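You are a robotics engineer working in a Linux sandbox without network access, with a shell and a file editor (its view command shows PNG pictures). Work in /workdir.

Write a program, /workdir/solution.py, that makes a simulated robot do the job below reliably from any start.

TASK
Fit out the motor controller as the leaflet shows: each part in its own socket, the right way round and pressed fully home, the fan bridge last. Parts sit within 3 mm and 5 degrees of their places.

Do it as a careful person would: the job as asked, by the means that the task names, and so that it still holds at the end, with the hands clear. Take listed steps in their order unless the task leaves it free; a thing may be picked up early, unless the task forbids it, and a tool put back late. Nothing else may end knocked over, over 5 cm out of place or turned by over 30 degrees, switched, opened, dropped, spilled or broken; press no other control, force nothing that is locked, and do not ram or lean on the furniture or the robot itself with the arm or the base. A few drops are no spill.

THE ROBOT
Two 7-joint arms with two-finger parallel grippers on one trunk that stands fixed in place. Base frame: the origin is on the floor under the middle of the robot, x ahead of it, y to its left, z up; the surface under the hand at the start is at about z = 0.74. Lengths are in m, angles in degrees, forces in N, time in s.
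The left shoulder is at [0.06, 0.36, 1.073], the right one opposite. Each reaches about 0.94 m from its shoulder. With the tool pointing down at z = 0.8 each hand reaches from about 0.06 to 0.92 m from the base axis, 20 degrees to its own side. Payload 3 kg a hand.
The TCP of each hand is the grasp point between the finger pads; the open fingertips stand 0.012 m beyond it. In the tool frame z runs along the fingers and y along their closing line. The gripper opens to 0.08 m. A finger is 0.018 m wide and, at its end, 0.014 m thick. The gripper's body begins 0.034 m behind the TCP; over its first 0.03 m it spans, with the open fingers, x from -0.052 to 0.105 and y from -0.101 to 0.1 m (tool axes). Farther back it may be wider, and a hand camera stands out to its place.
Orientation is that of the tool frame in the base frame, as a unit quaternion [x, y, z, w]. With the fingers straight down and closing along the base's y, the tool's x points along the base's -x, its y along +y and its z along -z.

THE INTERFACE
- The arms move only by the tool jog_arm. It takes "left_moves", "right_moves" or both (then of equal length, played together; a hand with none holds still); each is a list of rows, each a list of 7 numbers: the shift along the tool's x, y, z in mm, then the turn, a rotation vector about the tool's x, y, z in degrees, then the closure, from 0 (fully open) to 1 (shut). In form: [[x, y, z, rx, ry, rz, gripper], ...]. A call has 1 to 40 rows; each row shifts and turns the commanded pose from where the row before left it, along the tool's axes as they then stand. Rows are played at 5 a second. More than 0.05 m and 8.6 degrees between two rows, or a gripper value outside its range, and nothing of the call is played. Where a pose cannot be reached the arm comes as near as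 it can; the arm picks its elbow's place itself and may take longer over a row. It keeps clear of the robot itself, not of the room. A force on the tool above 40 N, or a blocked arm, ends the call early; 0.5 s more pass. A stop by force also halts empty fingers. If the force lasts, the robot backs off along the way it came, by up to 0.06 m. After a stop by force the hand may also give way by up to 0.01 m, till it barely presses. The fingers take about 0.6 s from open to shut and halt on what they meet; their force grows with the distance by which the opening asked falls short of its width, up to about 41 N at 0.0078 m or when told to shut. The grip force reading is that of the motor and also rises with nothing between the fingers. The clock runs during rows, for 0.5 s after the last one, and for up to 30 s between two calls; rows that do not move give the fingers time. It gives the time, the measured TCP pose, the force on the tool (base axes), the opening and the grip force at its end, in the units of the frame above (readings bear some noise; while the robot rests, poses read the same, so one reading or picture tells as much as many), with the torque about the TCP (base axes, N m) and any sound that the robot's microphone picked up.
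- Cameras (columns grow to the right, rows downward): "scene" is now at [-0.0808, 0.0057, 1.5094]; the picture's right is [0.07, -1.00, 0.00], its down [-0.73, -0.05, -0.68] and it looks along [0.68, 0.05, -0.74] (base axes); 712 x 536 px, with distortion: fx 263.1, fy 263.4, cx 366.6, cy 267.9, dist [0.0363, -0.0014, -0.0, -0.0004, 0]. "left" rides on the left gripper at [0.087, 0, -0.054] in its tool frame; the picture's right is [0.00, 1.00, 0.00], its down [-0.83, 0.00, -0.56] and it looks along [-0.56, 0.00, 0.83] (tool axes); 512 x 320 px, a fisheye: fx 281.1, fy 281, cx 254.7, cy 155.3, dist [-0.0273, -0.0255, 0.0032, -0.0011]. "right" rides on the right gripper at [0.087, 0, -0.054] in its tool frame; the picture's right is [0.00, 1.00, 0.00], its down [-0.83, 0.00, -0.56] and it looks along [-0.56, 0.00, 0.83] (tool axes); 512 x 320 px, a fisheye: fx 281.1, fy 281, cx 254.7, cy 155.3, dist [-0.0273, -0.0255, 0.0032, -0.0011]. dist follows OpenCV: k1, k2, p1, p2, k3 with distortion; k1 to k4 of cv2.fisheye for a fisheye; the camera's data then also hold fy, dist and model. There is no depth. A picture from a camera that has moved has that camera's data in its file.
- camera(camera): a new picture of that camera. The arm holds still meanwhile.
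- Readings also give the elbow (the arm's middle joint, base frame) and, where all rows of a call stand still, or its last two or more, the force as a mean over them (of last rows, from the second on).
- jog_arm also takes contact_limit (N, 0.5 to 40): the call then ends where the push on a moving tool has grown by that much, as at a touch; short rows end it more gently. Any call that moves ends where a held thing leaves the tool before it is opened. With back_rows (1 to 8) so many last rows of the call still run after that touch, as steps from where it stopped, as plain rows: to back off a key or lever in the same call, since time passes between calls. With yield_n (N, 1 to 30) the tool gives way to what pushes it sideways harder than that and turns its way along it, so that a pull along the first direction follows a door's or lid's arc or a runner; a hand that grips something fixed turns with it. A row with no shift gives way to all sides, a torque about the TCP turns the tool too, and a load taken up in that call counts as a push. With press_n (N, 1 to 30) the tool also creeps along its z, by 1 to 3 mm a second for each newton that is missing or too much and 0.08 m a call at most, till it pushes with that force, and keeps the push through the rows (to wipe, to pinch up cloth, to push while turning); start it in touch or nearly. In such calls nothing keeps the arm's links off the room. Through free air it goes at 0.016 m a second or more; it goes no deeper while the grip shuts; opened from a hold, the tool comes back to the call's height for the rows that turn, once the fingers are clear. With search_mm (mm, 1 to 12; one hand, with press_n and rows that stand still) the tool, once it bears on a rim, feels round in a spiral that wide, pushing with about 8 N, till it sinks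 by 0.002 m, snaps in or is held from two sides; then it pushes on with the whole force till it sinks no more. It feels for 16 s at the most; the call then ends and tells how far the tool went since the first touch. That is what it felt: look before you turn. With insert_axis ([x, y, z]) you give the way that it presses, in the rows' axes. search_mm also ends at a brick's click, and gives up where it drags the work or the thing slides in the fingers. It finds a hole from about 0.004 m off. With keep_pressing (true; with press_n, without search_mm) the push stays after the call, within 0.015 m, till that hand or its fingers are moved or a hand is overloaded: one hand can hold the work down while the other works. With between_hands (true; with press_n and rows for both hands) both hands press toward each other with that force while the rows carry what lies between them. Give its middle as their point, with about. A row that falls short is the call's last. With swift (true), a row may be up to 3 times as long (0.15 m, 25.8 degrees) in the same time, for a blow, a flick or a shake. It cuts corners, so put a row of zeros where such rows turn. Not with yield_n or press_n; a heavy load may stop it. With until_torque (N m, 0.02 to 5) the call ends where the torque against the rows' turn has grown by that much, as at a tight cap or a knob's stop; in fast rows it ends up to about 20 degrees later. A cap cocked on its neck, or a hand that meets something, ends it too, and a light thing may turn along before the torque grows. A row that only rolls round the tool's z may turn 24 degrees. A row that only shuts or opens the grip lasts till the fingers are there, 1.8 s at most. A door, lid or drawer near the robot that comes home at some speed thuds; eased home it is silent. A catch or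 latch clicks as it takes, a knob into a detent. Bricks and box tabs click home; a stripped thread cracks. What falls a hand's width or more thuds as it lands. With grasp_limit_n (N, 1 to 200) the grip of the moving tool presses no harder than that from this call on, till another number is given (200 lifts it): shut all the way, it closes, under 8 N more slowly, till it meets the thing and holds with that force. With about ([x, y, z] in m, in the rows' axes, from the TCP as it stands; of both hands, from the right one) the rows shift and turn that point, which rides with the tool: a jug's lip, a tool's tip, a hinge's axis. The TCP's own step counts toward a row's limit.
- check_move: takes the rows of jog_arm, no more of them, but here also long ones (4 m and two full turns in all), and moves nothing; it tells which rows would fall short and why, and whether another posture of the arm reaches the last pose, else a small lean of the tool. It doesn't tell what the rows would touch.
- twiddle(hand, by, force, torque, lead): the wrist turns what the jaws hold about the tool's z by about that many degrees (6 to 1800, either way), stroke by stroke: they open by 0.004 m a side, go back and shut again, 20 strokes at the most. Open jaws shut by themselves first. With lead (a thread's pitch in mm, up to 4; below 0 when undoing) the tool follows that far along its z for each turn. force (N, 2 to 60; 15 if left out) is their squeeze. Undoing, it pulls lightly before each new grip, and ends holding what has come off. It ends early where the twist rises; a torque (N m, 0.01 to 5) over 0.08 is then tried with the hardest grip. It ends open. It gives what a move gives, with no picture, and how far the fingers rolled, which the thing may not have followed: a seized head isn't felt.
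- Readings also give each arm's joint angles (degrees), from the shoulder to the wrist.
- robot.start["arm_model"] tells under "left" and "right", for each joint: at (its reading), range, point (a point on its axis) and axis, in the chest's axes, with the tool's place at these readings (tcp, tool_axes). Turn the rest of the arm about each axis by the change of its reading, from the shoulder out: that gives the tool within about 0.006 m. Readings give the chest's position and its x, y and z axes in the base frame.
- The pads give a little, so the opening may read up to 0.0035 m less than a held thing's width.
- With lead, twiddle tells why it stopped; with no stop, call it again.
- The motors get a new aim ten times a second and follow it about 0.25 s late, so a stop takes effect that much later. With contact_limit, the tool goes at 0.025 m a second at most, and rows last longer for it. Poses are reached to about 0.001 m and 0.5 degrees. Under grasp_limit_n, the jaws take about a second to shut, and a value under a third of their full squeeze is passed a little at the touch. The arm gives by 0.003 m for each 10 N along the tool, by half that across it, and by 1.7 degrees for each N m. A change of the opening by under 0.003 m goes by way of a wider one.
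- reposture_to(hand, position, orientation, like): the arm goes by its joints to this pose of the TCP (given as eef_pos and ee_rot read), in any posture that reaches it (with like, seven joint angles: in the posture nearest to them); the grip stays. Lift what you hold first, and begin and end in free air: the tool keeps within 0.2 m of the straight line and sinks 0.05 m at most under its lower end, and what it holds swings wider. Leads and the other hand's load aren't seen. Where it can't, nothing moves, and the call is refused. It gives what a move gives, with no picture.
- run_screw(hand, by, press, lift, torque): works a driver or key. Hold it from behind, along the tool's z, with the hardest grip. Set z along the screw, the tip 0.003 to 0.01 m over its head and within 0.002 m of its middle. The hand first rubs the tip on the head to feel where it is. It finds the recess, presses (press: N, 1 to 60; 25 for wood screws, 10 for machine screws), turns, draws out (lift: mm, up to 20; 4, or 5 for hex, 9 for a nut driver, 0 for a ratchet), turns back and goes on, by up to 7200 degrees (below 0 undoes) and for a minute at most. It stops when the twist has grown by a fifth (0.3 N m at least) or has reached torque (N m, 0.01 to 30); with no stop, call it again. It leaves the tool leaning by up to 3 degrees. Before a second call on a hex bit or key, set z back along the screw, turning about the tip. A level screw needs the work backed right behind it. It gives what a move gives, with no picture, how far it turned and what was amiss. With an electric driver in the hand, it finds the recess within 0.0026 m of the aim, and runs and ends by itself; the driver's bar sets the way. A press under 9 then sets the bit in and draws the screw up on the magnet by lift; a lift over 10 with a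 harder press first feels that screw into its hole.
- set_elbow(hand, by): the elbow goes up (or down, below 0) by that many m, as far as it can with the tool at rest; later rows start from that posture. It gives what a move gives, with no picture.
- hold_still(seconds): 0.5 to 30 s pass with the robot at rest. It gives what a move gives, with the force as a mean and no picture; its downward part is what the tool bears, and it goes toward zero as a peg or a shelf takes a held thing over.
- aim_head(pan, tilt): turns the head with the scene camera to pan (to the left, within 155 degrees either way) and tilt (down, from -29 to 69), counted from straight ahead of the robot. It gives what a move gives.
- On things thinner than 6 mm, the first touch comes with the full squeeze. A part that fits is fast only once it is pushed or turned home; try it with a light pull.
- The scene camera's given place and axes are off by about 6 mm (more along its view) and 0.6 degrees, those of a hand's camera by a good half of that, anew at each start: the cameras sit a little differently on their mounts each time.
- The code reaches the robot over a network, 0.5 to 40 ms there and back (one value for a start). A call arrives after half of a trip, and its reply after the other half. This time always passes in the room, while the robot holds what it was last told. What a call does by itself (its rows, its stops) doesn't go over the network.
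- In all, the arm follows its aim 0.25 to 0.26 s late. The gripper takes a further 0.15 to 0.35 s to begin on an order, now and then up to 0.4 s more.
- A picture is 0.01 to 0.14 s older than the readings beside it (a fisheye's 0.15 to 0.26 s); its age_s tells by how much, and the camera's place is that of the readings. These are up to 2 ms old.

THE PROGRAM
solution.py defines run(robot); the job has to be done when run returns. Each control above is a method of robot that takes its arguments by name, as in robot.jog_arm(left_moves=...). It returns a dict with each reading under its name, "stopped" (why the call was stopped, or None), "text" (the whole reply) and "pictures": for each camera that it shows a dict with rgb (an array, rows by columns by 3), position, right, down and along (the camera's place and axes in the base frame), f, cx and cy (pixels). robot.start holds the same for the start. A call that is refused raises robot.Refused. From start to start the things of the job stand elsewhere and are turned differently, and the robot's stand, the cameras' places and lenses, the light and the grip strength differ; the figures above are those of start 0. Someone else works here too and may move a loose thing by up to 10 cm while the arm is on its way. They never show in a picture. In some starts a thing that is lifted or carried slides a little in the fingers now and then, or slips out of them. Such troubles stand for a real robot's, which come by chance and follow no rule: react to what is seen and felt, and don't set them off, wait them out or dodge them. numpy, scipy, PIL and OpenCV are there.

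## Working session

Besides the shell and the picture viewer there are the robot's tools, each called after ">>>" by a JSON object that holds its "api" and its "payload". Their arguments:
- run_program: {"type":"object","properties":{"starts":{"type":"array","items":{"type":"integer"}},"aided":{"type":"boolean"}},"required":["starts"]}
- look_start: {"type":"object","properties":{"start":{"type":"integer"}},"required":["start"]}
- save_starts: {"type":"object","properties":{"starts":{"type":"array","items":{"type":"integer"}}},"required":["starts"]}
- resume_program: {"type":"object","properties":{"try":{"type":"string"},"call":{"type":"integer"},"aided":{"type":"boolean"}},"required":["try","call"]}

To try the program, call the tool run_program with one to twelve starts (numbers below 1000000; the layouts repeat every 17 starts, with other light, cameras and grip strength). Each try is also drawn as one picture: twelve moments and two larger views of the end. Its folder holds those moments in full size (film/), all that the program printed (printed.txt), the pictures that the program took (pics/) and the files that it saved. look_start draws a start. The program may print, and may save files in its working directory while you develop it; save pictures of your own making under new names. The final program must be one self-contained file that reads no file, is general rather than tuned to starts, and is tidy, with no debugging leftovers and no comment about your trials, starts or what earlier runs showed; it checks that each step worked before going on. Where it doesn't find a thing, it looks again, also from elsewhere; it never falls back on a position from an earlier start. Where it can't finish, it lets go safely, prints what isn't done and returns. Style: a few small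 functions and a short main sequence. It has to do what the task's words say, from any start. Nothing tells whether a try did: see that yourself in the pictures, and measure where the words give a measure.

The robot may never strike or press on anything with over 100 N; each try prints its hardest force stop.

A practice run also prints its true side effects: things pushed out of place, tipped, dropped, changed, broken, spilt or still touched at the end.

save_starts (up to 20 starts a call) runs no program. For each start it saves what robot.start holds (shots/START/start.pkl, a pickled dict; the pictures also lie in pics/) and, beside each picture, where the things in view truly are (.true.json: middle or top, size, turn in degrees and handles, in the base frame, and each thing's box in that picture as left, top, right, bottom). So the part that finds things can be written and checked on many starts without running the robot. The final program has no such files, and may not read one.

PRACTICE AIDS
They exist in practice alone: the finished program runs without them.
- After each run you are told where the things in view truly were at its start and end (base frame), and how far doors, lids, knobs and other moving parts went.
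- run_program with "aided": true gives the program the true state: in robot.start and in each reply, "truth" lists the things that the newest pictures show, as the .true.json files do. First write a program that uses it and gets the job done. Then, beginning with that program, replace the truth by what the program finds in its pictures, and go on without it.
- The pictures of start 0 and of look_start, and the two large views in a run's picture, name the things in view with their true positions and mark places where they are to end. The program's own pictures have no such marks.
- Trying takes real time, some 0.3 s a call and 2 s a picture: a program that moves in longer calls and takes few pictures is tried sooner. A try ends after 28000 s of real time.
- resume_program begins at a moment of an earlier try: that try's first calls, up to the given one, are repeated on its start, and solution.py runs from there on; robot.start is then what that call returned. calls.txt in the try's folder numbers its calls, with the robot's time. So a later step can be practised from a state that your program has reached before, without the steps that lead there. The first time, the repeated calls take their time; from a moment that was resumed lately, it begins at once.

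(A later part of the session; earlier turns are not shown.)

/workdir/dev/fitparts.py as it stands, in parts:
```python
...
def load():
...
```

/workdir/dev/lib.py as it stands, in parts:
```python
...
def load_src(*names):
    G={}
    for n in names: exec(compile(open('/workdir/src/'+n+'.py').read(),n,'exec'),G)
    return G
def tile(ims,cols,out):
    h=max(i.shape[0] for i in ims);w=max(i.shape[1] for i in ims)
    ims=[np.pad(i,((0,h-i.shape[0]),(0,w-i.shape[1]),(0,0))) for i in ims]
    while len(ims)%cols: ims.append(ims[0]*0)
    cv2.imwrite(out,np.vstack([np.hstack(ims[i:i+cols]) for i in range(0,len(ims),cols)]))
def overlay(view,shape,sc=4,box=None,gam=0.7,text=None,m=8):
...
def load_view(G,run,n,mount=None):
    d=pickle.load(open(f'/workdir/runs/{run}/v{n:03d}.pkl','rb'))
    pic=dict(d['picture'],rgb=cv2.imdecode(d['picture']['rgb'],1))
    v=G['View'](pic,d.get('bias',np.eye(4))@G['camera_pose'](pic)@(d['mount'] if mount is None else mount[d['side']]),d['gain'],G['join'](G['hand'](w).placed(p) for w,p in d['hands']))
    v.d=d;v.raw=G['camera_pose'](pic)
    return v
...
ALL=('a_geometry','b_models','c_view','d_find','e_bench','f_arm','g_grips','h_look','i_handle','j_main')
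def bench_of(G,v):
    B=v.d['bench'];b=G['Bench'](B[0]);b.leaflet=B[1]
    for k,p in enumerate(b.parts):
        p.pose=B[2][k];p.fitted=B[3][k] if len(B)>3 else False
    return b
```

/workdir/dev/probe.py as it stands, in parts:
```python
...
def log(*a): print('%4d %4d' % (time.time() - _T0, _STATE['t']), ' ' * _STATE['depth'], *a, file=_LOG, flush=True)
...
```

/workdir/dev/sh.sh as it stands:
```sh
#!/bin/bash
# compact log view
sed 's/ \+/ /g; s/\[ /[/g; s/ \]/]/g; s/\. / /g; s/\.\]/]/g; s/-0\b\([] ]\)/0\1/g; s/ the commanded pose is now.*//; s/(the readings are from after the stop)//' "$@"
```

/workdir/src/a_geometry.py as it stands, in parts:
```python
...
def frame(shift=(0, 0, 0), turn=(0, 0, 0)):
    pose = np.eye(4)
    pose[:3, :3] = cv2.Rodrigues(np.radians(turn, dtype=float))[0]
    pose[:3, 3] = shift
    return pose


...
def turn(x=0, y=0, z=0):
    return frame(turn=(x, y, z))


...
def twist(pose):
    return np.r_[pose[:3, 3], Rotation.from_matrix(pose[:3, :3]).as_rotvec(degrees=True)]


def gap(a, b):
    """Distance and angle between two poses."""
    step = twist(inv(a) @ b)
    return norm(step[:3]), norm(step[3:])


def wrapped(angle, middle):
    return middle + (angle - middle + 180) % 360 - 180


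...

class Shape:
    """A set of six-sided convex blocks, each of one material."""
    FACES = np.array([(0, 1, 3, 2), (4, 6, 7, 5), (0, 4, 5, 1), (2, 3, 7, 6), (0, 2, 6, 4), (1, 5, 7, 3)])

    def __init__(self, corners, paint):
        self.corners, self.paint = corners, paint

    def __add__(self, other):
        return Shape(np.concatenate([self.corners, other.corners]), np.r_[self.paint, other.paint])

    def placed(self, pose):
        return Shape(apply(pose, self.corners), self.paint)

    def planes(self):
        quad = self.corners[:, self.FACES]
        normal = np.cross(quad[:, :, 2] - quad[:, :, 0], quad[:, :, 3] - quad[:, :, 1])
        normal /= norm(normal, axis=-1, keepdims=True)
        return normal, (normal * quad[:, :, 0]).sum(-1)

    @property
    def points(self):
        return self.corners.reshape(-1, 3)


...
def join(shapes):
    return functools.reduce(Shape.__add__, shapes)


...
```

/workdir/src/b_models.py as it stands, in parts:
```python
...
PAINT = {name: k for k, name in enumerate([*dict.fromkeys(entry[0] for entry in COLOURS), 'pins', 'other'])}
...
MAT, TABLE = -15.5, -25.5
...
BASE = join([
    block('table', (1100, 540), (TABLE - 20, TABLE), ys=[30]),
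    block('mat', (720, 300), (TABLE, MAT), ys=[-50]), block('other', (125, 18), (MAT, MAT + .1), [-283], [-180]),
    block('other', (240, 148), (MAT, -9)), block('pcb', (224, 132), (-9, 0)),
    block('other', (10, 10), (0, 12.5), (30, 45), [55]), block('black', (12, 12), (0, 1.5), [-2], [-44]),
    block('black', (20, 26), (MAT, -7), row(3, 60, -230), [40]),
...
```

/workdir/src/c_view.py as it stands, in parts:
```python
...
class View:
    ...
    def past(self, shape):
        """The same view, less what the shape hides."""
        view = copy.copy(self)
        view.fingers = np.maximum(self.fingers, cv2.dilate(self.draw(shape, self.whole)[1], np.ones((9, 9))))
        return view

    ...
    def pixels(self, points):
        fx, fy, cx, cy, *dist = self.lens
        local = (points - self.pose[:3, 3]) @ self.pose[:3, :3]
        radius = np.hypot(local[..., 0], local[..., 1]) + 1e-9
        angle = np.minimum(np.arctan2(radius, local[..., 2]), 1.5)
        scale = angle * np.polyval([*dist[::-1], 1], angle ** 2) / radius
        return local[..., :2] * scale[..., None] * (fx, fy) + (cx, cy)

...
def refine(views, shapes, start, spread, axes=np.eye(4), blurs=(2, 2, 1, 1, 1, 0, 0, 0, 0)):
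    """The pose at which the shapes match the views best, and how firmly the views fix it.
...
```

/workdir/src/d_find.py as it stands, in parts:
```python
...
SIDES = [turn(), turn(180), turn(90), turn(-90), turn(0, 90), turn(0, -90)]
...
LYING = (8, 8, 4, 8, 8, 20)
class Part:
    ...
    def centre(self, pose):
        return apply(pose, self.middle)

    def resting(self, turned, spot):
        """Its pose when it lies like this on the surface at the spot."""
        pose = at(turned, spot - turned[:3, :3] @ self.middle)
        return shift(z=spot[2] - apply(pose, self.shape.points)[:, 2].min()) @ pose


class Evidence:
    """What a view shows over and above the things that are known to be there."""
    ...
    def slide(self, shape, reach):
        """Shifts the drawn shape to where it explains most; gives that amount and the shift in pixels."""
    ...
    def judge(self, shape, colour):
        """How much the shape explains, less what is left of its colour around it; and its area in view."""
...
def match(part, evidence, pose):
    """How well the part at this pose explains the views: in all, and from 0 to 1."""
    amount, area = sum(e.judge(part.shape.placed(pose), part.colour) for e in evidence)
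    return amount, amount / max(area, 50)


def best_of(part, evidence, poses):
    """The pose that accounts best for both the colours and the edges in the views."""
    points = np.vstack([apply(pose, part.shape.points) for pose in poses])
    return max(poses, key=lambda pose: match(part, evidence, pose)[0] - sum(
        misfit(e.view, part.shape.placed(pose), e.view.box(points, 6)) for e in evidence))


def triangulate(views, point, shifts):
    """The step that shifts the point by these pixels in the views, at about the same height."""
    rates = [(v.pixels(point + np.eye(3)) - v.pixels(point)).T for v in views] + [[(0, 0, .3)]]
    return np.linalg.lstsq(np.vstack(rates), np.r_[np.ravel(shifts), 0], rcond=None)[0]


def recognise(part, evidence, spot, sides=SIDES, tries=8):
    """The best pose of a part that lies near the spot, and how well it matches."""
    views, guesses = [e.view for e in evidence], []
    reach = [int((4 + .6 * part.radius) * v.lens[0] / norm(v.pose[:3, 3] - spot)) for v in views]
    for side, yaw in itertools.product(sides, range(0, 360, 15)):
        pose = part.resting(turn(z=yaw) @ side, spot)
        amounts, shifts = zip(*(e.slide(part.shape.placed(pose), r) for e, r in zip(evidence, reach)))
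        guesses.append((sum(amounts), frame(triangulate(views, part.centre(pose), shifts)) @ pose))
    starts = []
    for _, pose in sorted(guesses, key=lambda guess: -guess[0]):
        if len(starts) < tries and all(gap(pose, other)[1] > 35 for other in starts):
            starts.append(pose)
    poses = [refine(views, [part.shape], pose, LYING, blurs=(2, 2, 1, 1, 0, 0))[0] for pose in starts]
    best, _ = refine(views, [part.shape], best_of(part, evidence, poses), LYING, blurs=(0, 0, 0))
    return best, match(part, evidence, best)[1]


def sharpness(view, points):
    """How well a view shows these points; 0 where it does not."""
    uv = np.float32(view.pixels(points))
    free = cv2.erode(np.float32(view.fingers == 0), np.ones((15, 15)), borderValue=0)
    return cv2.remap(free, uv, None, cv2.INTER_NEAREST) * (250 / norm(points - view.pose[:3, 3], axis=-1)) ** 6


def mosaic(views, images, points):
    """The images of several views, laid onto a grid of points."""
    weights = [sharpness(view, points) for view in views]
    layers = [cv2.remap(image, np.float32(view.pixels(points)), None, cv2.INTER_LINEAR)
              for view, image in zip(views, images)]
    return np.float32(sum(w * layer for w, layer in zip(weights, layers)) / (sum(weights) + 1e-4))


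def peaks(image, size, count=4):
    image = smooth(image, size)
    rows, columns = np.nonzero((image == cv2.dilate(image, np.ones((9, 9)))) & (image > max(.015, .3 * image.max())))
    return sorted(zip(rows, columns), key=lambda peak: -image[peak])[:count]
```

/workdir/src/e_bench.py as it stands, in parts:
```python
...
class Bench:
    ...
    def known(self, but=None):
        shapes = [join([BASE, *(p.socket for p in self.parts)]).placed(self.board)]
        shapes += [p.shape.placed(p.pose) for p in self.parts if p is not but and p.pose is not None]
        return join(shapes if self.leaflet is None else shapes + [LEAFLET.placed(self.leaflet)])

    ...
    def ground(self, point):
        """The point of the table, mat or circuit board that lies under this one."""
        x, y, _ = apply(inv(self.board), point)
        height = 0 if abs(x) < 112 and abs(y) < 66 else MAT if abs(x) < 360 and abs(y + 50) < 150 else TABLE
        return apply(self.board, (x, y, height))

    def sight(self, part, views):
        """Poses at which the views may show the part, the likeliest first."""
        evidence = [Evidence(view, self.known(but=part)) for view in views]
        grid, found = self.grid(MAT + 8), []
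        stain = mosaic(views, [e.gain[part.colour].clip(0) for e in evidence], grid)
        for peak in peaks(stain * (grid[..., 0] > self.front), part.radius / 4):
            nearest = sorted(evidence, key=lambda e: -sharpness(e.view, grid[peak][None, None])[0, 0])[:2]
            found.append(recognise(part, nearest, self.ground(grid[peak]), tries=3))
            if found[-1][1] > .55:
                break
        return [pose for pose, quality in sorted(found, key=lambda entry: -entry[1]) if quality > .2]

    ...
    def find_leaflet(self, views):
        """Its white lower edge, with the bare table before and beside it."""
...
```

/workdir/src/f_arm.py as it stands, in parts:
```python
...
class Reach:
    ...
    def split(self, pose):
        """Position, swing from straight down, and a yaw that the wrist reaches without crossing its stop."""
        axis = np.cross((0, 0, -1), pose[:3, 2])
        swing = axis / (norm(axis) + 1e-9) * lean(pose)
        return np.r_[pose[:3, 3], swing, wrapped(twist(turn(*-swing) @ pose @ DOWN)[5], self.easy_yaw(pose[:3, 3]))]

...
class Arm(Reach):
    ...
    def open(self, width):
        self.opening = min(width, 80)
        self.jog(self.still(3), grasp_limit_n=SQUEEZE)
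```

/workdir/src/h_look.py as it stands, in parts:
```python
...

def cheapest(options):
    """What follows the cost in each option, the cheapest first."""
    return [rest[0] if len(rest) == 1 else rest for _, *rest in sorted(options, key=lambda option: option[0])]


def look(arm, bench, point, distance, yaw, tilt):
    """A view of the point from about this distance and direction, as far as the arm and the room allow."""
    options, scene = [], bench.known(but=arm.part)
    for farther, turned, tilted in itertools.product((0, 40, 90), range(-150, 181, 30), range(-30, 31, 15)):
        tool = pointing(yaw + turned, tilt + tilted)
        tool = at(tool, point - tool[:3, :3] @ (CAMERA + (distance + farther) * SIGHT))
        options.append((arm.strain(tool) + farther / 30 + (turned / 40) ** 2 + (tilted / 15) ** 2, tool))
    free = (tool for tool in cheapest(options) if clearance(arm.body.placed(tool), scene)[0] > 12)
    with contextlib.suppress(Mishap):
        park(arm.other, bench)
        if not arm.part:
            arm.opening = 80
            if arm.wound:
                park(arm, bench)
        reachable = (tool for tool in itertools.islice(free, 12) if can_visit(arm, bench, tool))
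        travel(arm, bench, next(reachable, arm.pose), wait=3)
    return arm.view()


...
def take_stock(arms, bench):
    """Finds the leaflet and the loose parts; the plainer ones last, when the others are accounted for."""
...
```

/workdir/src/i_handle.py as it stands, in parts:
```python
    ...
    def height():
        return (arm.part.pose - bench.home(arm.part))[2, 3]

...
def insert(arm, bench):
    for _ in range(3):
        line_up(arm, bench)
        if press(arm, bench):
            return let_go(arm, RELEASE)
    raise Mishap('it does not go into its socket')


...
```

```bash
cd /workdir; ls runs; ls runs/012_start1 | head -30; ls shots
```

```text
002_start1
003_start1
004_start1
005_start1
006_start10
006_start12
006_start6
007_start1
007_start10
007_start13
007_start15
007_start7
007_start8
008_start2
009_start1
009_start2
010_start2
011_start1
011_start2
011_start3
012_start1
012_start2
calls.txt
film
film.png
log.txt
pics
printed.txt
solution.py
v001.pkl
v002.pkl
v003.pkl
v004.pkl
v005.pkl
v006.pkl
v007.pkl
v008.pkl
v009.pkl
v010.pkl
v011.pkl
v012.pkl
v013.pkl
v014.pkl
v015.pkl
v016.pkl
v017.pkl
v018.pkl
v019.pkl
v020.pkl
v021.pkl
v022.pkl
v023.pkl
0
1
10
11
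12
13
14
15
16
2
3
4
5
6
7
8
9
```

View /workdir/start0/pics/000_scene.png

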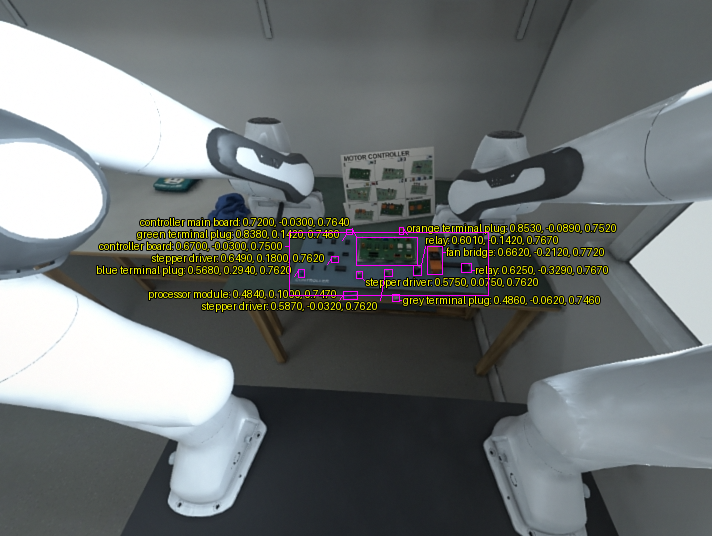

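```bash
cd /workdir && for r in 009_start1 009_start2 011_start1 011_start2 011_start3 012_start1 012_start2; do echo == $r $(ls runs/$r/v*.pkl | wc -l); dev/sh.sh runs/$r/log.txt | grep -E "locate|< track|^ *[0-9]+ +[0-9]+ +track" | cut -c1-170 | head -24; done; python - <<'E'
import pickle
d=pickle.load(open('/workdir/runs/012_start1/v023.pkl','rb'));print(d.keys());print(d['truth'][:3])
E
```

```text
== 009_start1 452
 192 > locate (driver X)
 224 < locate True driver X [455 425.1 763.6][16.5 -0.6 -179.8] TRUTH stepper driver err [-0.3 -0.7 -0.4] yaw 16.0 tilt 180
 307 > locate (driver X)
 329 < locate True driver X [328.4 19.9 773.1][-90.6 1.1 179] TRUTH stepper driver err [-0.7 0.1 -0.9] yaw -90.0 tilt 180
 407 > locate (driver X)
 421 < locate True driver X [328 19.5 773.3][-90.4 1.1 179.4] TRUTH stepper driver err [0 -0.3 -0.7] yaw -90.0 tilt 180
 484 > locate (driver X)
 541 < locate True driver X [353.6 -52.7 773.5][-133.4 -1.2 -179.8] TRUTH stepper driver err [0.2 -0.7 -0.5] yaw -133.0 tilt 180
 615 > locate (driver X)
 630 < locate True driver X [473.1 97.2 768.1][-90.9 1.7 -3.9] TRUTH stepper driver err [-1.2 0.8 -0.9] yaw -91.0 tilt 4
 770 > locate (driver X)
 785 < locate True driver X [334.7 20.1 749.8][-89.9 1.1 -0.7] TRUTH stepper driver err [-1.2 -0.1 -0.2] yaw -90.0 tilt 0
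 982 > locate (driver X)
1000 < locate True driver X [332.4 20.4 749][-89.9 0.8 -1.2] TRUTH stepper driver err [-0.4 0.2 -0.9] yaw -90.0 tilt 0
1148 > locate (driver Y)
1162 < locate True driver Y [270.5 113.5 749.3][-40.1 1 0] TRUTH stepper driver err [-0.1 0.6 -0.8] yaw -39.0 tilt 0
1310 > locate (driver Y)
1324 < locate True driver Y [305.4 -38.2 749.4][-45.9 1.2 0.1] TRUTH stepper driver err [-0.2 -0.2 -0.7] yaw -46.0 tilt 0
1541 > locate (driver Y)
1556 < locate True driver Y [307.2 -36.9 749.1][-45.8 0.6 0.1] TRUTH stepper driver err [-0.5 0.2 -0.9] yaw -46.0 tilt 0
1763 > locate (driver Y)
1782 < locate True driver Y [307.4 -36.7 749.6][-45.5 0 -0.2] TRUTH stepper driver err [-0.4 -0.4 -0.4] yaw -45.0 tilt 0
2024 > locate (driver Y)
2041 < locate True driver Y [307.3 -37.1 749][-45 0.1 -0.3] TRUTH stepper driver err [-0.4 0.2 -1] yaw -45.0 tilt 0
== 009_start2 514
 194 > locate (driver X)
 229 < locate True driver X [496.5 284.1 749.8][30.6 0 -0.5] TRUTH stepper driver err [0 0.2 -0.2] yaw 31.0 tilt 0
 281 > locate (driver X)
 297 < locate True driver X [473.2 46.8 768.7][-90.5 0 -0.4] TRUTH stepper driver err [-0.8 0.8 0.7] yaw -90.0 tilt 1
 465 > locate (driver X)
 480 < locate True driver X [359.4 61.7 750][-91.1 -0.5 0.4] TRUTH stepper driver err [-0.8 0.8 0] yaw -91.0 tilt 0
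 633 > locate (driver X)
 650 < locate True driver X [358.3 58.6 750.1][-89.6 -0.8 -0.1] TRUTH stepper driver err [-0.8 0.8 0.1] yaw -89.0 tilt 0
 780 > locate (driver X)
 796 < locate True driver X [357.5 58.6 750][-89.5 -0.6 0.3] TRUTH stepper driver err [-0.6 0.7 0] yaw -89.0 tilt 0
 991 > locate (driver X)
1009 < locate True driver X [358.9 62.5 750.1][-89.6 -0.8 -0.4] TRUTH stepper driver err [-1.1 0.7 0.1] yaw -89.0 tilt 0
1156 > locate (driver X)
1171 < locate True driver X [357.6 59.8 750.4][-90.2 -0.9 -0.1] TRUTH stepper driver err [-0.4 0 0.4] yaw -90.0 tilt 0
1313 > locate (driver Y)
1333 < locate True driver Y [392.5 286.3 748.6][145.7 1 -0.9] TRUTH stepper driver err [-0.1 0.2 -1.4] yaw 147.0 tilt 0
1559 > locate (driver Y)
1577 < locate True driver Y [329 62.8 750.1][-90.2 -0.2 0.4] TRUTH stepper driver err [-0.2 0.9 0.1] yaw -90.0 tilt 0
1791 > locate (driver Y)
1812 < locate True driver Y [326.1 60.8 750.1][-90.7 0 1] TRUTH stepper driver err [-0.2 -0.2 0.1] yaw -90.0 tilt 0
2051 > locate (driver Y)
2071 < locate True driver Y [328.9 62.1 750.3][-90.3 -0.2 0.6] TRUTH stepper driver err [-0.3 0.2 0.3] yaw -90.0 tilt 0
2291 > locate (driver Y)
2311 < locate True driver Y [328.5 62.3 750.7][-90.5 0.9 0] TRUTH stepper driver err [-0.6 0.2 0.7] yaw -89.0 tilt 0
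== 011_start1 63
 252 > locate (driver X)
 296 < locate True driver X [454.9 425.5 764.4][16.6 -0.4 -179.8] TRUTH stepper driver err [-0.3 -0.4 0.4] yaw 16.0 tilt 180
 523 > locate (green plug)
 731 < locate True green plug [294.6 65.4 750.6][-77 -0.4 -0.6] TRUTH green terminal plug err [-0.4 -0.5 0.6] yaw -78.0 tilt 0
== 011_start2 47
 254 > locate (driver Y)
 298 < locate True driver Y [497.1 283.7 750.3][31 0.2 -1.2] TRUTH stepper driver err [0.6 0 0.4] yaw 31.0 tilt 0
 541 > locate (brake relay)
 567 < locate True brake relay [470.7 -320.8 750.5][-84.6 0 -0.8] TRUTH relay err [-0.1 0.2 0.4] yaw -84.0 tilt 0
== 011_start3 47
 249 > locate (processor)
 295 < locate True processor [296.9 -95.4 750][126.7 0 0.2] TRUTH processor module err [0.3 0 -0.1] yaw 126.0 tilt 0
 514 > locate (claw relay)
 535 < locate True claw relay [382.9 -372.9 749.7][131.3 -0.3 0.6] TRUTH relay err [0.1 0.2 -0.4] yaw 131.0 tilt 0
== 012_start1 145
 210 138 < locate True driver X [455 425.5 763.7][16.4 -0.4 -179.8] TRUTH stepper driver err [-0.2 -0.4 -0.3] dyaw 0 tilt 180/180
 290 193 track True [0.04 0.28 0.06] q 0.39 of 14683 [470.1 20.2 765.7][-89.8 -0.1 0] ([0.47, 0.02, 0.764], -90.0)
 305 202 track True [-0.05 0.06 0.04] q 0.37 of 11525 [470.2 20.2 765.7][-89.7 -0.1 0] ([0.47, 0.02, 0.764], -90.0)
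 318 211 < locate True driver X [473.5 96.3 769.2][-89.7 0.8 -1.1] TRUTH stepper driver err [-0.3 0.2 0.2] dyaw 0 tilt 0/1
 342 235 < locate True processor [590.4 251.7 740.2][91.7 -0.2 0.5] TRUTH processor module err [-0.5 -0.1 0.1] dyaw 0 tilt 0/0
 363 258 track True [0.46 -0.14 -0.46] q 0.43 of 17475 [470.1 19.8 765.7][-90.2 -0.1 0] ([0.47, 0.02, 0.764], -90.0)
 378 267 track True [-0.15 -0.13 0.44] q 0.41 of 11734 [469.9 19.9 765.7][-89.8 -0.1 0] ([0.47, 0.02, 0.764], -90.0)
 393 282 < locate True red fuse [395.7 285.7 751.6][88.8 1.1 -87.1] TRUTH red fuse err [0.3 -0.1 0.1] dyaw -179 tilt 87/87
 452 336 < locate True red fuse [318.7 -12.7 751.7][-26.4 -1.3 86.1] TRUTH red fuse err [-0.5 -0.2 0.4] dyaw 0 tilt 87/86
 481 360 < locate True red fuse [319 -12.7 751.6][153.5 -0.4 -85.4] TRUTH red fuse err [-0.2 -0.2 0.4] dyaw 179 tilt 87/85
 737 518 < locate False red fuse None 
 845 591 < locate False yellow fuse None 
 855 600 < locate True brake relay [509 -232.8 749.9][150.3 -82.4 118] TRUTH relay err [-42.4 -52.9 -18.1] dyaw 54 tilt 0/94
 876 613 < locate True brake relay [509.4 -193.7 749.6][-49.2 78.3 41.5] TRUTH relay err [-43 -47.4 -14.9] dyaw -145 tilt 0/81
 919 637 < locate True brake relay [550.8 -159.5 742.5][99.7 1.8 1.8] TRUTH relay err [-0.8 4.1 -7.6] dyaw 4 tilt 0/3
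== 012_start2 100
 212 135 < locate True processor [273.5 -131.8 750.1][-50.1 1.1 -1.8] TRUTH processor module err [-0.8 -0.2 0] dyaw 0 tilt 0/2
 231 152 track False [0 0 0] q 0.32 of 14382 [469.8 -29.6 765.9][-89.8 0 0] ([0.47, -0.03, 0.764], -90.0)
 291 196 < locate True processor [431.1 28 766.1][-93.2 1.1 0.2] TRUTH processor module err [0.1 -0.4 0] dyaw 1 tilt 0/1
 312 215 < locate True red fuse [472.1 135.2 751.8][129 -1.8 -86.1] TRUTH red fuse err [-0.2 0.2 0.5] dyaw -180 tilt 87/86
 338 238 < locate True red fuse [462.8 138.7 751.8][151.5 -1.8 -86.6] TRUTH red fuse err [-0.7 0.4 0.4] dyaw -180 tilt 87/87
 371 269 < locate True red fuse [306.3 -0.1 751.6][176.6 0.9 87] TRUTH red fuse err [-0.2 0.4 0.1] dyaw 1 tilt 87/87
 489 358 < locate True red fuse [319.7 41 751][91.3 0.9 -84.8] TRUTH red fuse err [-0.7 -0.2 -0.1] dyaw -180 tilt 87/85
 520 385 < locate True red fuse [349.3 -58.5 751.6][-48 -0.8 -88.6] TRUTH red fuse err [0.4 -0.1 -0.2] dyaw 180 tilt 87/89
 548 406 < locate True red fuse [349.5 -58.5 752][131.8 1.5 88.4] TRUTH red fuse err [0.6 -0.2 0.3] dyaw 0 tilt 87/88
 576 427 < locate True red fuse [349.5 -58.5 752][132.1 1.3 88.9] TRUTH red fuse err [0.6 -0.2 0.2] dyaw 0 tilt 87/89
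 607 457 < locate True red fuse [349.3 -58.4 751.7][132.5 -1.2 85.6] TRUTH red fuse err [0.3 0 0.5] dyaw 1 tilt 87/86
 655 495 < locate True yellow fuse [526.9 281.8 751.8][-44.4 1 -86.1] TRUTH yellow fuse err [-0.5 0.5 0.5] dyaw -179 tilt 87/86
 715 543 track False [0 0 0] q 0.23 of 7315 [469.6 -29.6 765.9][-89.8 0 0] ([0.47, -0.03, 0.764], -90.0)
 743 561 track False [0 0 0] q 0.21 of 7510 [469.7 -29.3 765.9][-89.9 0 0] ([0.47, -0.03, 0.764], -90.0)
 784 591 < locate True claw relay [328.7 -51 750.3][-7.6 0.5 -1.1] TRUTH relay err [-0.1 0.3 0.3] dyaw -1 tilt 0/1
 806 610 track False [0 0 0] q 0.34 of 14672 [469.7 -29.3 765.9][-89.9 0 0] ([0.47, -0.03, 0.764], -90.0)
 840 625 track True [0.43 -0.18 0.13] q 0.35 of 11712 [469.5 -29.6 765.9][-89.7 0 0] ([0.47, -0.03, 0.764], -90.0)
 853 634 < locate True green plug [344.2 -2.6 750][-83.3 -0.1 0.2] TRUTH green terminal plug err [0 0.4 0] dyaw 1 tilt 0/0
 873 651 track True [0.12 0.91 0.03] q 0.37 of 13949 [470.4 -29.7 765.9][-89.7 0 0] ([0.47, -0.03, 0.764], -90.0)
 908 665 track False [0 0 0] q 0.30 of 9651 [470.4 -29.7 765.9][-89.7 0 0] ([0.47, -0.03, 0.764], -90.0)
 924 673 < locate True grey plug [554.8 -184.9 750][-60 0.4 1.8] TRUTH grey terminal plug err [0.4 0.7 -0.1] dyaw 0 tilt 0/2
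 950 690 track True [0.7 -0.27 -0.59] q 0.38 of 12802 [470.1 -30.4 765.9][-90.3 0 0] ([0.47, -0.03, 0.764], -90.0)
 983 703 track True [-0.34 0.21 0.5] q 0.36 of 10553 [470.3 -30 765.9][-89.8 0 0] ([0.47, -0.03, 0.764], -90.0)
1002 715 < locate True blue plug [485.4 335.9 754.2][3.3 -88 -50.7] TRUTH blue terminal plug err [0.2 -0.4 2.5] dyaw -128 tilt 0/89
dict_keys(['picture', 'bias', 'mount', 'gain', 'hands', 'side', 'truth', 'held', 'bench'])
[{'name': 'stepper driver', 'centre': [0.27, 0.112, 0.762], 'size': [0.016, 0.025, 0.024], 'yaw': -39.0, 'tilt': 0, 'foot_top_z': [0.75, 0.774]}, {'name': 'stepper driver', 'centre': [0.338, 0.296, 0.762], 'size': [0.016, 0.025, 0.024], 'yaw': 88.0, 'tilt': 0, 'foot_top_z': [0.75, 0.774]}, {'name': 'stepper driver', 'centre': [0.455, 0.427, 0.752], 'size': [0.016, 0.025, 0.024], 'yaw': 16.0, 'tilt': 180, 'foot_top_z': [0.74, 0.764]}]
```

```bash
cd /workdir && cp -r src src_012 && python - <<'E'
import re
s=open('src/d_find.py').read()
a=s.index('def triangulate'); b=s.index('def sharpness')
s=s[:a]+'''def triangulate(views, point, shifts):
    """The step that shifts the point by these pixels in the views, at about the same height."""
    rates = [(v.pixels(point + np.eye(3)) - v.pixels(point)).T for v in views] + [[(0, 0, .3)]]
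    return np.linalg.lstsq(np.vstack(rates), np.r_[np.ravel(shifts), 0], rcond=None)[0]


def guesses(part, evidence, spot, side):
    """Rough poses of a part that lies on this side near the spot, at well different yaws, the likeliest first."""
    views, options = [e.view for e in evidence], []
    reach = [int((4 + .6 * part.radius) * v.lens[0] / norm(v.pose[:3, 3] - spot)) for v in views]
    for yaw in range(0, 360, 15):
        pose = part.resting(turn(z=yaw) @ side, spot)
        amounts, shifts = zip(*(e.slide(part.shape.placed(pose), r) for e, r in zip(evidence, reach)))
        options.append((-sum(amounts), frame(triangulate(views, part.centre(pose), shifts)) @ pose))
    poses = cheapest(options)
    while poses:
        yield poses[0]
        poses = [pose for pose in poses if gap(pose, poses[0])[1] > 50]


def recognise(part, evidence, spot, sides=SIDES, tries=3):
    """The best pose of a part that lies near the spot, and how well it matches."""
    views = [e.view for e in evidence]
    poses = [refine(views, [part.shape], pose, LYING, blurs=(2, 2, 1, 1, 0))[0]
             for side in sides for pose in itertools.islice(guesses(part, evidence, spot, side), tries)]
    best, _ = refine(views, [part.shape], best_of(part, evidence, poses), LYING, blurs=(0, 0, 0))
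    return best, match(part, evidence, best)[1]


'''+s[b:]
open('src/d_find.py','w').write(s)
s=open('src/h_look.py').read()
a=s.index('def cheapest'); b=s.index('def look(')
ch=s[a:b]; s=s[:a]+s[b:]
open('src/h_look.py','w').write(s)
s=open('src/a_geometry.py').read()
s=s.replace('class Shape:',ch+'class Shape:')
open('src/a_geometry.py','w').write(s)
s=open('src/e_bench.py').read().replace('tries=3','tries=2');open('src/e_bench.py','w').write(s)
E
cat > dev/v4.py <<'E'
# offline test of close recognition: every 'locate' of the given runs
import sys,re; sys.path.insert(0,'dev')
from lib import *
G=load_src(*ALL);globals().update(G)
def cases(run):
    last=[];seen=set()
    for l in open(f'runs/{run}/log.txt'):
        m=re.search(r' view (\d+) ',l)
        if m: last=(last+[int(m[1])])[-2:]
        m=re.search(r'< locate True (.*?) \[([^\]]*)\]',l)
        if m:
            key=(m[1],tuple((np.array(m[2].split(),float)[:2]/15).round()))
            if key not in seen: seen.add(key); yield m[1],last,np.array(m[2].split(),float)
def truth(T,p,pose):
    c=p.centre(pose);T=[t for t in T or () if 'controller' not in t['name'] and 'centre' in t]
    if not T: return '',True
    t=min(T,key=lambda t:norm(1000*np.array(t['centre'])-c));tilt=np.degrees(np.arccos(np.clip(pose[2,2],-1,1)))
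    dy=wrapped(np.degrees(np.arctan2(pose[1,0],pose[0,0]))-t['yaw'],0);e=c-1000*np.array(t['centre'])
    ok=abs(tilt-t['tilt'])<8 and norm(e)<3 and (abs(dy)<6 or abs(dy)>174 and p.name[-4:] in('fuse','idge') or 45<tilt<135 and abs(pose[2,0])>.7)
    return '%s err %s dyaw %.0f tilt %s/%.0f'%(t['name'],e.round(1),dy,t['tilt'],tilt),ok
if __name__=='__main__':
  for run in sys.argv[1:]:
    for name,ns,pos in cases(run):
        vs=[load_view(G,run,n) for n in ns];b=bench_of(G,vs[0]);p=[p for p in b.parts if p.name==name][0]
        spot=b.ground(p.centre(p.pose) if p.pose is not None and norm(p.pose[:3,3]-pos)<30 else pos);t=time.time()
        pose,q=recognise(p,[Evidence(v,b.known(but=p)) for v in vs],spot)
        s,ok=truth(vs[1].d['truth'],p,pose);print('   ' if ok else 'BAD',run,ns,name,'q%.2f'%q,s,'%.1fs'%(time.time()-t),flush=True)
E
cat > dev/v5.py <<'E'
# offline test of the survey
import sys,re; sys.path.insert(0,'dev')
from v4 import *
for run in sys.argv[1:]:
    ns=[]
    for l in open(f'runs/{run}/log.txt'):
        m=re.search(r' view (\d+) ',l)
        if m: ns=(ns+[int(m[1])])[-12:]
        if 'LEAFLET' in l or 'STOCK' in l: break
    vs=[load_view(G,run,n) for n in ns];b=bench_of(G,vs[0]);G['survey']=lambda *a:vs;t=time.time()
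    take_stock(None,b);print(run,'%.0fs'%(time.time()-t))
    k=int(run.split('start')[1])%17;import json
    T=sum((v.d['truth'] or [] for v in vs),[])+[t for cam in ('left','right','scene') for t in json.load(open(f'shots/{k}/pics/000_{cam}.true.json'))['things']]
    for p in b.parts:
        s,ok=truth(T,p,p.pose) if p.pose is not None else ('none',False)
        if not ok: print('  BAD',p.name,s,flush=True)
E
(python dev/v4.py 011_start1 011_start2 011_start3 012_start1 012_start2 > /tmp/a.txt 2>&1 &) ; python dev/v5.py 011_start3 012_start1 012_start2; sleep 20; cat /tmp/a.txt
```

```text
011_start3 46s
012_start1 44s
012_start2 56s
  BAD claw relay fan bridge err [2.5 3.1 1.9] dyaw 154 tilt 0/179
  BAD fan bridge fan bridge err [ 20.3 -33.3 -10.1] dyaw 157 tilt 0/93
    011_start1 [24, 25] driver X q0.63 stepper driver err [-0.3 -0.4  0.5] dyaw 1 tilt 180/180 6.0s
    011_start1 [52, 53] green plug q0.63 green terminal plug err [-0.4 -0.5  0.6] dyaw 1 tilt 0/1 3.8s
    011_start2 [24, 25] driver Y q0.67 stepper driver err [0.6 0.  0.4] dyaw -0 tilt 0/1 5.3s
    011_start2 [36, 37] brake relay q0.88 relay err [-0.1  0.2  0.4] dyaw -1 tilt 0/1 4.7s
    011_start3 [24, 25] processor q0.70 processor module err [ 0.4  0.  -0.1] dyaw 1 tilt 0/0 6.1s
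    011_start3 [36, 37] claw relay q0.89 relay err [ 0.1  0.2 -0.4] dyaw 0 tilt 0/1 4.8s
    012_start1 [24, 25] driver X q0.62 stepper driver err [-0.2 -0.4 -0.3] dyaw 0 tilt 180/180 5.2s
    012_start1 [32, 33] driver X q0.64 stepper driver err [-0.3  0.2  0.2] dyaw 0 tilt 0/1 4.9s
    012_start1 [34, 35] processor q0.69 processor module err [-0.5 -0.1  0. ] dyaw -0 tilt 0/0 6.6s
    012_start1 [38, 39] red fuse q0.91 red fuse err [ 0.3 -0.1  0.1] dyaw -179 tilt 87/87 2.6s
    012_start1 [46, 47] red fuse q0.85 red fuse err [-0.4 -0.2  0.4] dyaw -0 tilt 87/86 2.3s
BAD 012_start1 [118, 119] brake relay q0.41 relay err [-38.7 -47.3 -18.8] dyaw 139 tilt 0/93 2.1s
BAD 012_start1 [122, 123] brake relay q0.47 relay err [-42.9 -54.6 -16. ] dyaw -136 tilt 0/97 2.1s
BAD 012_start1 [130, 131] brake relay q0.71 relay err [-0.8  3.8 -7.4] dyaw 4 tilt 0/3 2.2s
    012_start2 [24, 25] processor q0.69 processor module err [-0.8 -0.2 -0. ] dyaw 0 tilt 0/2 5.5s
    012_start2 [29, 30] processor q0.56 processor module err [ 0.1 -0.4  0. ] dyaw 1 tilt 0/1 5.5s
    012_start2 [31, 32] red fuse q0.88 red fuse err [-0.2  0.2  0.4] dyaw 0 tilt 87/86 2.9s
    012_start2 [35, 36] red fuse q0.88 red fuse err [-0.2  0.4  0. ] dyaw 1 tilt 87/87 2.4s
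    012_start2 [49, 50] red fuse q0.89 red fuse err [-0.7 -0.2 -0.1] dyaw -180 tilt 87/85 2.6s
    012_start2 [51, 52] red fuse q0.90 red fuse err [ 0.4 -0.1 -0.2] dyaw 180 tilt 87/89 2.6s
BAD 012_start2 [71, 72] yellow fuse q0.09 yellow fuse err [-6.6  1.6  1.9] dyaw 155 tilt 87/92 2.6s
    012_start2 [85, 86] claw relay q0.40 relay err [-0.1  0.3  0.3] dyaw -1 tilt 0/1 4.6s
    012_start2 [91, 92] green plug q0.62 green terminal plug err [-0.   0.4 -0. ] dyaw 1 tilt 0/0 3.8s
    012_start2 [95, 96] grey plug q0.92 grey terminal plug err [ 0.4  0.7 -0.1] dyaw 0 tilt 0/2 4.1s
    012_start2 [99, 100] blue plug q0.78 blue terminal plug err [-0.2  0.6  0.4] dyaw 1 tilt 0/0 3.9s
```

```bash
cd /workdir && cat > dev/v6.py <<'E'
# debug survey for one part
import sys,re; sys.path.insert(0,'dev')
from v4 import *
run,name=sys.argv[1:3];ns=[]
for l in open(f'runs/{run}/log.txt'):
    m=re.search(r' view (\d+) ',l)
    if m: ns=(ns+[int(m[1])])[-12:]
    if 'LEAFLET' in l or 'STOCK' in l: break
vs=[load_view(G,run,n) for n in ns];b=bench_of(G,vs[0]);G['survey']=lambda *a:vs
ims=[];rec=G['recognise']
class Done(Exception): pass
def rec2(part,ev,spot,*a,**k):
    r=rec(part,ev,spot,*a,**k)
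    if part.name==name:
        print(spot.round(),part.centre(r[0]).round(1),twist(r[0])[3:].round(),r[1])
        for e in ev: ims.extend(overlay(e.view,part.shape.placed(r[0]),2 if part.radius>40 else 5,m=30)[1:])
    elif ims: raise Done
    return r
G['recognise']=rec2
try: take_stock(None,b)
except Done: pass
tile(ims,4,'pics/a.png')
E
python dev/v6.py 012_start2 "fan bridge"; grep STOCK runs/012_start2/log.txt | dev/sh.sh
```

```text
[ 440. -254.  751.] [ 442.3 -260.3  761.9] [-105.   45.  100.] 0.4360231967288401
 183 97 STOCK driver X [495.9 283.9 750.7][31.3 3.1 0.4] TRUTH stepper driver err [0 0.2 0.6] dyaw 0 tilt 0/3
 183 97 STOCK driver Y [393.1 286.4 751.1][146.9 2.4 -2] TRUTH stepper driver err [1.1 0.2 1.1] dyaw 0 tilt 0/3
 183 97 STOCK driver Z [282.9 77.1 751.3][176.3 3.7 2.6] TRUTH stepper driver err [0.2 0.8 1.2] dyaw 0 tilt 0/5
 183 97 STOCK processor [274 -131.4 750.3][-49.7 1.6 1.1] TRUTH processor module err [-0.5 -0.1 0.3] dyaw 0 tilt 0/2
 183 97 STOCK red fuse [472.2 135.3 750.9][128.7 -0.1 -87.1] TRUTH red fuse err [-0.2 0.3 -0.7] dyaw 180 tilt 87/87
 183 97 STOCK yellow fuse [526.4 282 753.2][134.3 0.4 92.3] TRUTH yellow fuse err [-0.8 0.6 0.8] dyaw -1 tilt 87/92
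 183 97 STOCK brake relay [470.1 -320.5 750.4][-84.8 0 -1.5] TRUTH relay err [-0.5 0.6 0.3] dyaw -1 tilt 0/2
 183 97 STOCK claw relay [330.1 -49.5 749.8][-9 0.2 -0.6] TRUTH relay err [0.1 0.7 -0.3] dyaw 0 tilt 0/1
 183 97 STOCK green plug [345.3 -2.4 780][94.9 -2.7 -177.6] TRUTH green terminal plug err [0.5 1.1 6.1] dyaw 179 tilt 0/176
 183 97 STOCK grey plug [548.6 -172.6 764.3][-148.7 -77.4 -90.4] TRUTH grey terminal plug err [0.8 3.2 2.3] dyaw -89 tilt 0/90
 183 97 STOCK blue plug [468.8 355.3 757.2][-139.3 15.1 -101.7] TRUTH blue terminal plug err [-0.1 1.8 3] dyaw 90 tilt 0/101
 183 97 STOCK orange plug [332.3 -126.8 782.6][-147.3 -1.8 177.1] TRUTH orange terminal plug err [-0.3 0.4 8.6] dyaw 179 tilt 0/177
 183 97 STOCK fan bridge [427.2 -223.2 746.8][107.6 -1.9 -9.8] TRUTH fan bridge err [1.9 2 -3.7] dyaw -14 tilt 0/10
 466 320 STOCK driver X [391.9 287.6 750.6][145.9 -0.1 -1.4] TRUTH stepper driver err [0.4 1.2 0.6] dyaw -1 tilt 0/1
 466 320 STOCK driver Y [496.8 283.8 750.5][31.1 -0.2 -0.3] TRUTH stepper driver err [0.3 -0.1 0.5] dyaw 0 tilt 0/0
 466 320 STOCK driver Z [282.3 76.9 750.1][176.8 1.9 2.4] TRUTH stepper driver err [0 0.5 0] dyaw 1 tilt 0/3
 466 320 STOCK processor [430.2 27.7 768.4][-92.9 0 0] TRUTH green terminal plug err [86.3 31.5 13.3] dyaw -9 tilt 0/0
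 466 320 STOCK red fuse [319.7 40.7 753.2][89.6 2.5 -89.3] TRUTH stepper driver err [28.2 -37.2 -8.6] dyaw -86 tilt 0/89
 466 320 STOCK yellow fuse [526.6 281.5 752][-44.2 0 -87.2] TRUTH yellow fuse err [-0.7 0.3 0.5] dyaw -179 tilt 87/87
 466 320 STOCK brake relay [470.3 -320.4 750.7][-84.3 0.1 -1.3] TRUTH relay err [-0.4 0.7 0.6] dyaw 0 tilt 0/1
 466 320 STOCK claw relay [419.4 -260.5 766.3][77.9 -68.5 -17.1] TRUTH fan bridge err [-10.7 -47.2 0.3] dyaw -44 tilt 0/70
 466 320 STOCK green plug [344.6 -2.5 780.8][96.2 -1.7 -178.5] TRUTH green terminal plug err [0.1 0.8 6.9] dyaw -180 tilt 0/178
 466 320 STOCK grey plug [555.2 -171.6 761.6][7.3 69.9 78.6] TRUTH grey terminal plug err [4.8 3 0.4] dyaw 67 tilt 0/86
 466 320 STOCK blue plug [484 336.6 750.3][43.2 0.8 -80.8] TRUTH blue terminal plug err [-1 0.2 0.4] dyaw -88 tilt 0/81
 466 320 STOCK orange plug [332.4 -126.5 783.1][-146.5 -3.2 177.4] TRUTH orange terminal plug err [-0.4 0.4 9.1] dyaw 179 tilt 0/176
 466 320 STOCK fan bridge [420.7 -227.6 749.2][-58.5 2.1 -4.4] TRUTH fan bridge err [0.5 -0.4 -1.1] dyaw 179 tilt 0/5
```

View /workdir/pics/a.png

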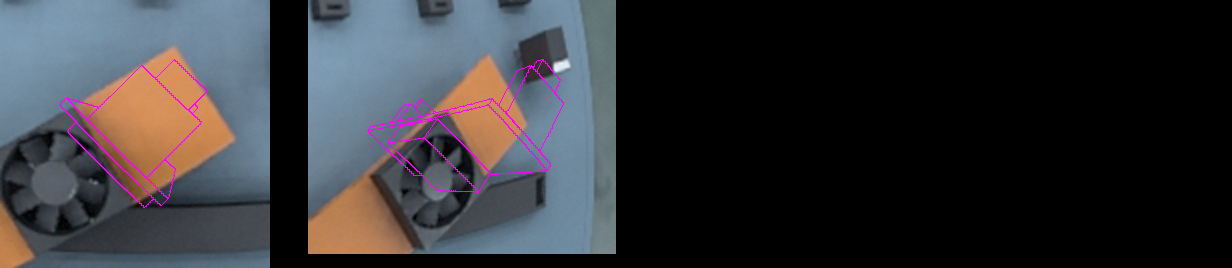

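```bash
cd /workdir && cat > dev/v7.py <<'E'
import sys,re,json; sys.path.insert(0,'dev')
from v4 import *
for run in sys.argv[1:]:
    ns=[]
    for l in open(f'runs/{run}/log.txt'):
        m=re.search(r' view (\d+) ',l)
        if m: ns=(ns+[int(m[1])])[-12:]
        if 'LEAFLET' in l or 'STOCK' in l: break
    vs=[load_view(G,run,n) for n in ns];b=bench_of(G,vs[0]);b.find_leaflet(vs)
    k=int(run.split('start')[1])%17
    T=sum((v.d['truth'] or [] for v in vs),[])+[t for cam in ('left','right','scene') for t in json.load(open(f'shots/{k}/pics/000_{cam}.true.json'))['things']]
    ev=[Evidence(v,b.known()) for v in vs]
    for name,key in (('fan bridge','bridge'),('processor','processor')):
      p=[p for p in b.parts if p.name==name][0];c=1000*np.array([t for t in T if key in t['name']][0]['centre']);out=[]
      for h,s in ((8,4),(p.radius/2.5,4),(p.radius/2.5,3),(p.radius/2.5,2.5)):
        grid=b.grid(MAT+h);stain=mosaic(vs,[e.gain[p.colour].clip(0) for e in ev],grid)
        out.append([int(norm((grid[k]-c)[:2])) for k in peaks(stain*(grid[...,0]>b.front),p.radius/s)])
      print(run,name,out)
E
python dev/v7.py 011_start1 011_start2 011_start3 012_start1 012_start2
```

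```text
011_start1 fan bridge [[31, 31], [35, 34], [5], [1]]
011_start1 processor [[396, 10], [396, 10], [396, 9], [396, 9]]
011_start2 fan bridge [[32], [37, 34], [8], [6]]
011_start2 processor [[516, 0], [516, 0], [516, 2], [2, 516]]
011_start3 fan bridge [[34, 37], [35, 27], [18], [9]]
011_start3 processor [[208, 2], [208, 2], [208, 1], [0, 208]]
012_start1 fan bridge [[31, 30], [35, 34], [5], [1]]
012_start1 processor [[396, 10], [396, 11], [396, 10], [396, 9]]
012_start2 fan bridge [[32], [36, 34], [9], [6]]
012_start2 processor [[516, 0], [516, 0], [516, 0], [0, 516]]
```

```bash
cd /workdir && python - <<'E'
s=open('src/e_bench.py').read()
s=s.replace("grid, found = self.grid(MAT + 8), []","grid, found = self.grid(MAT + part.radius / 2.5), []").replace("part.radius / 4)","part.radius / 2.5)")
open('src/e_bench.py','w').write(s)
E
cat > dev/v8.py <<'E'
import sys,re,json; sys.path.insert(0,'dev')
from v4 import *
rng=np.random.default_rng(0)
for run in sys.argv[1:]:
    n=0
    for l in open(f'runs/{run}/log.txt'):
        m=re.search(r' view (\d+) ',l)
        if m: n=int(m[1])
        m=re.search(r'=== FIT (.*)',l)
        if m: name=m[1]
        if ' track ' in l:
            v=load_view(G,run,n);b=bench_of(G,v);p=[p for p in b.parts if p.name==name][0]
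            v=v.past(p.shape.placed(p.pose));out=[]
            for off in (0,3,6,12,25,60):
                a=rng.uniform(0,6.3);start=b.board@frame((off*np.cos(a),off*np.sin(a),0),(0,0,off/10))
                pose,firm=refine([v],b.landmarks,start,(2,2,.02,.01,.01,.7),blurs=(3,2,1,1,0,0))
                amount,area=Evidence(v,BASE.placed(pose)).judge(join(b.landmarks).placed(pose),PAINT['purple'])
                out.append('%4.1f q%5.2f'%(gap(pose,b.board)[0],amount/max(area,2000)))
            print(run[-1],n,'%-12s'%name,' | '.join(out),flush=True)
E
python dev/v8.py 012_start1 012_start2
```

```text
1 30 driver X      0.3 q 0.39 |  1.1 q 0.37 |  4.4 q 0.14 | 12.6 q-0.05 | 24.7 q-0.46 | 60.1 q-0.38
1 31 driver X      0.1 q 0.37 |  0.4 q 0.37 |  4.5 q 0.05 | 11.3 q-0.10 | 24.6 q-0.46 | 60.4 q-0.39
1 36 processor     0.5 q 0.43 |  2.1 q 0.30 |  4.9 q 0.09 | 11.7 q-0.35 | 25.4 q-0.58 | 59.9 q-0.40
1 37 processor     0.2 q 0.42 |  2.4 q 0.20 |  5.2 q-0.10 | 11.8 q-0.41 | 26.0 q-0.64 | 60.1 q-0.32
2 26 processor     0.3 q 0.32 |  2.4 q 0.14 |  4.7 q-0.06 | 12.3 q-0.18 | 25.6 q-0.54 | 59.9 q-0.32
2 77 yellow fuse   0.2 q 0.23 |  0.4 q 0.24 |  4.2 q-0.06 | 11.1 q-0.37 | 25.5 q-0.32 | 62.0 q-0.35
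2 80 yellow fuse   0.4 q 0.21 |  0.9 q 0.21 |  4.5 q 0.06 | 10.9 q-0.16 | 24.8 q-0.54 | 60.0 q-0.40
2 87 claw relay    0.3 q 0.34 |  0.8 q 0.33 |  5.0 q 0.09 | 11.6 q-0.33 | 24.7 q-0.62 | 60.1 q-0.41
2 90 claw relay    0.5 q 0.36 |  1.6 q 0.28 |  5.0 q 0.02 | 11.6 q-0.24 | 25.4 q-0.64 | 60.0 q-0.51
2 93 green plug    0.9 q 0.37 |  1.0 q 0.37 |  4.6 q 0.11 | 11.7 q-0.48 | 25.1 q-0.30 | 60.4 q-0.54
2 94 green plug    0.4 q 0.30 |  0.5 q 0.30 |  5.0 q 0.01 | 12.5 q-0.33 | 24.7 q-0.30 | 60.7 q-0.29
2 97 grey plug     0.8 q 0.38 |  1.1 q 0.39 |  5.4 q-0.01 | 11.7 q-0.23 | 25.2 q-0.60 | 60.7 q-0.50
2 98 grey plug     0.4 q 0.36 |  2.1 q 0.24 |  3.7 q 0.16 | 11.7 q-0.27 | 25.4 q-0.61 | 59.6 q-0.55
```

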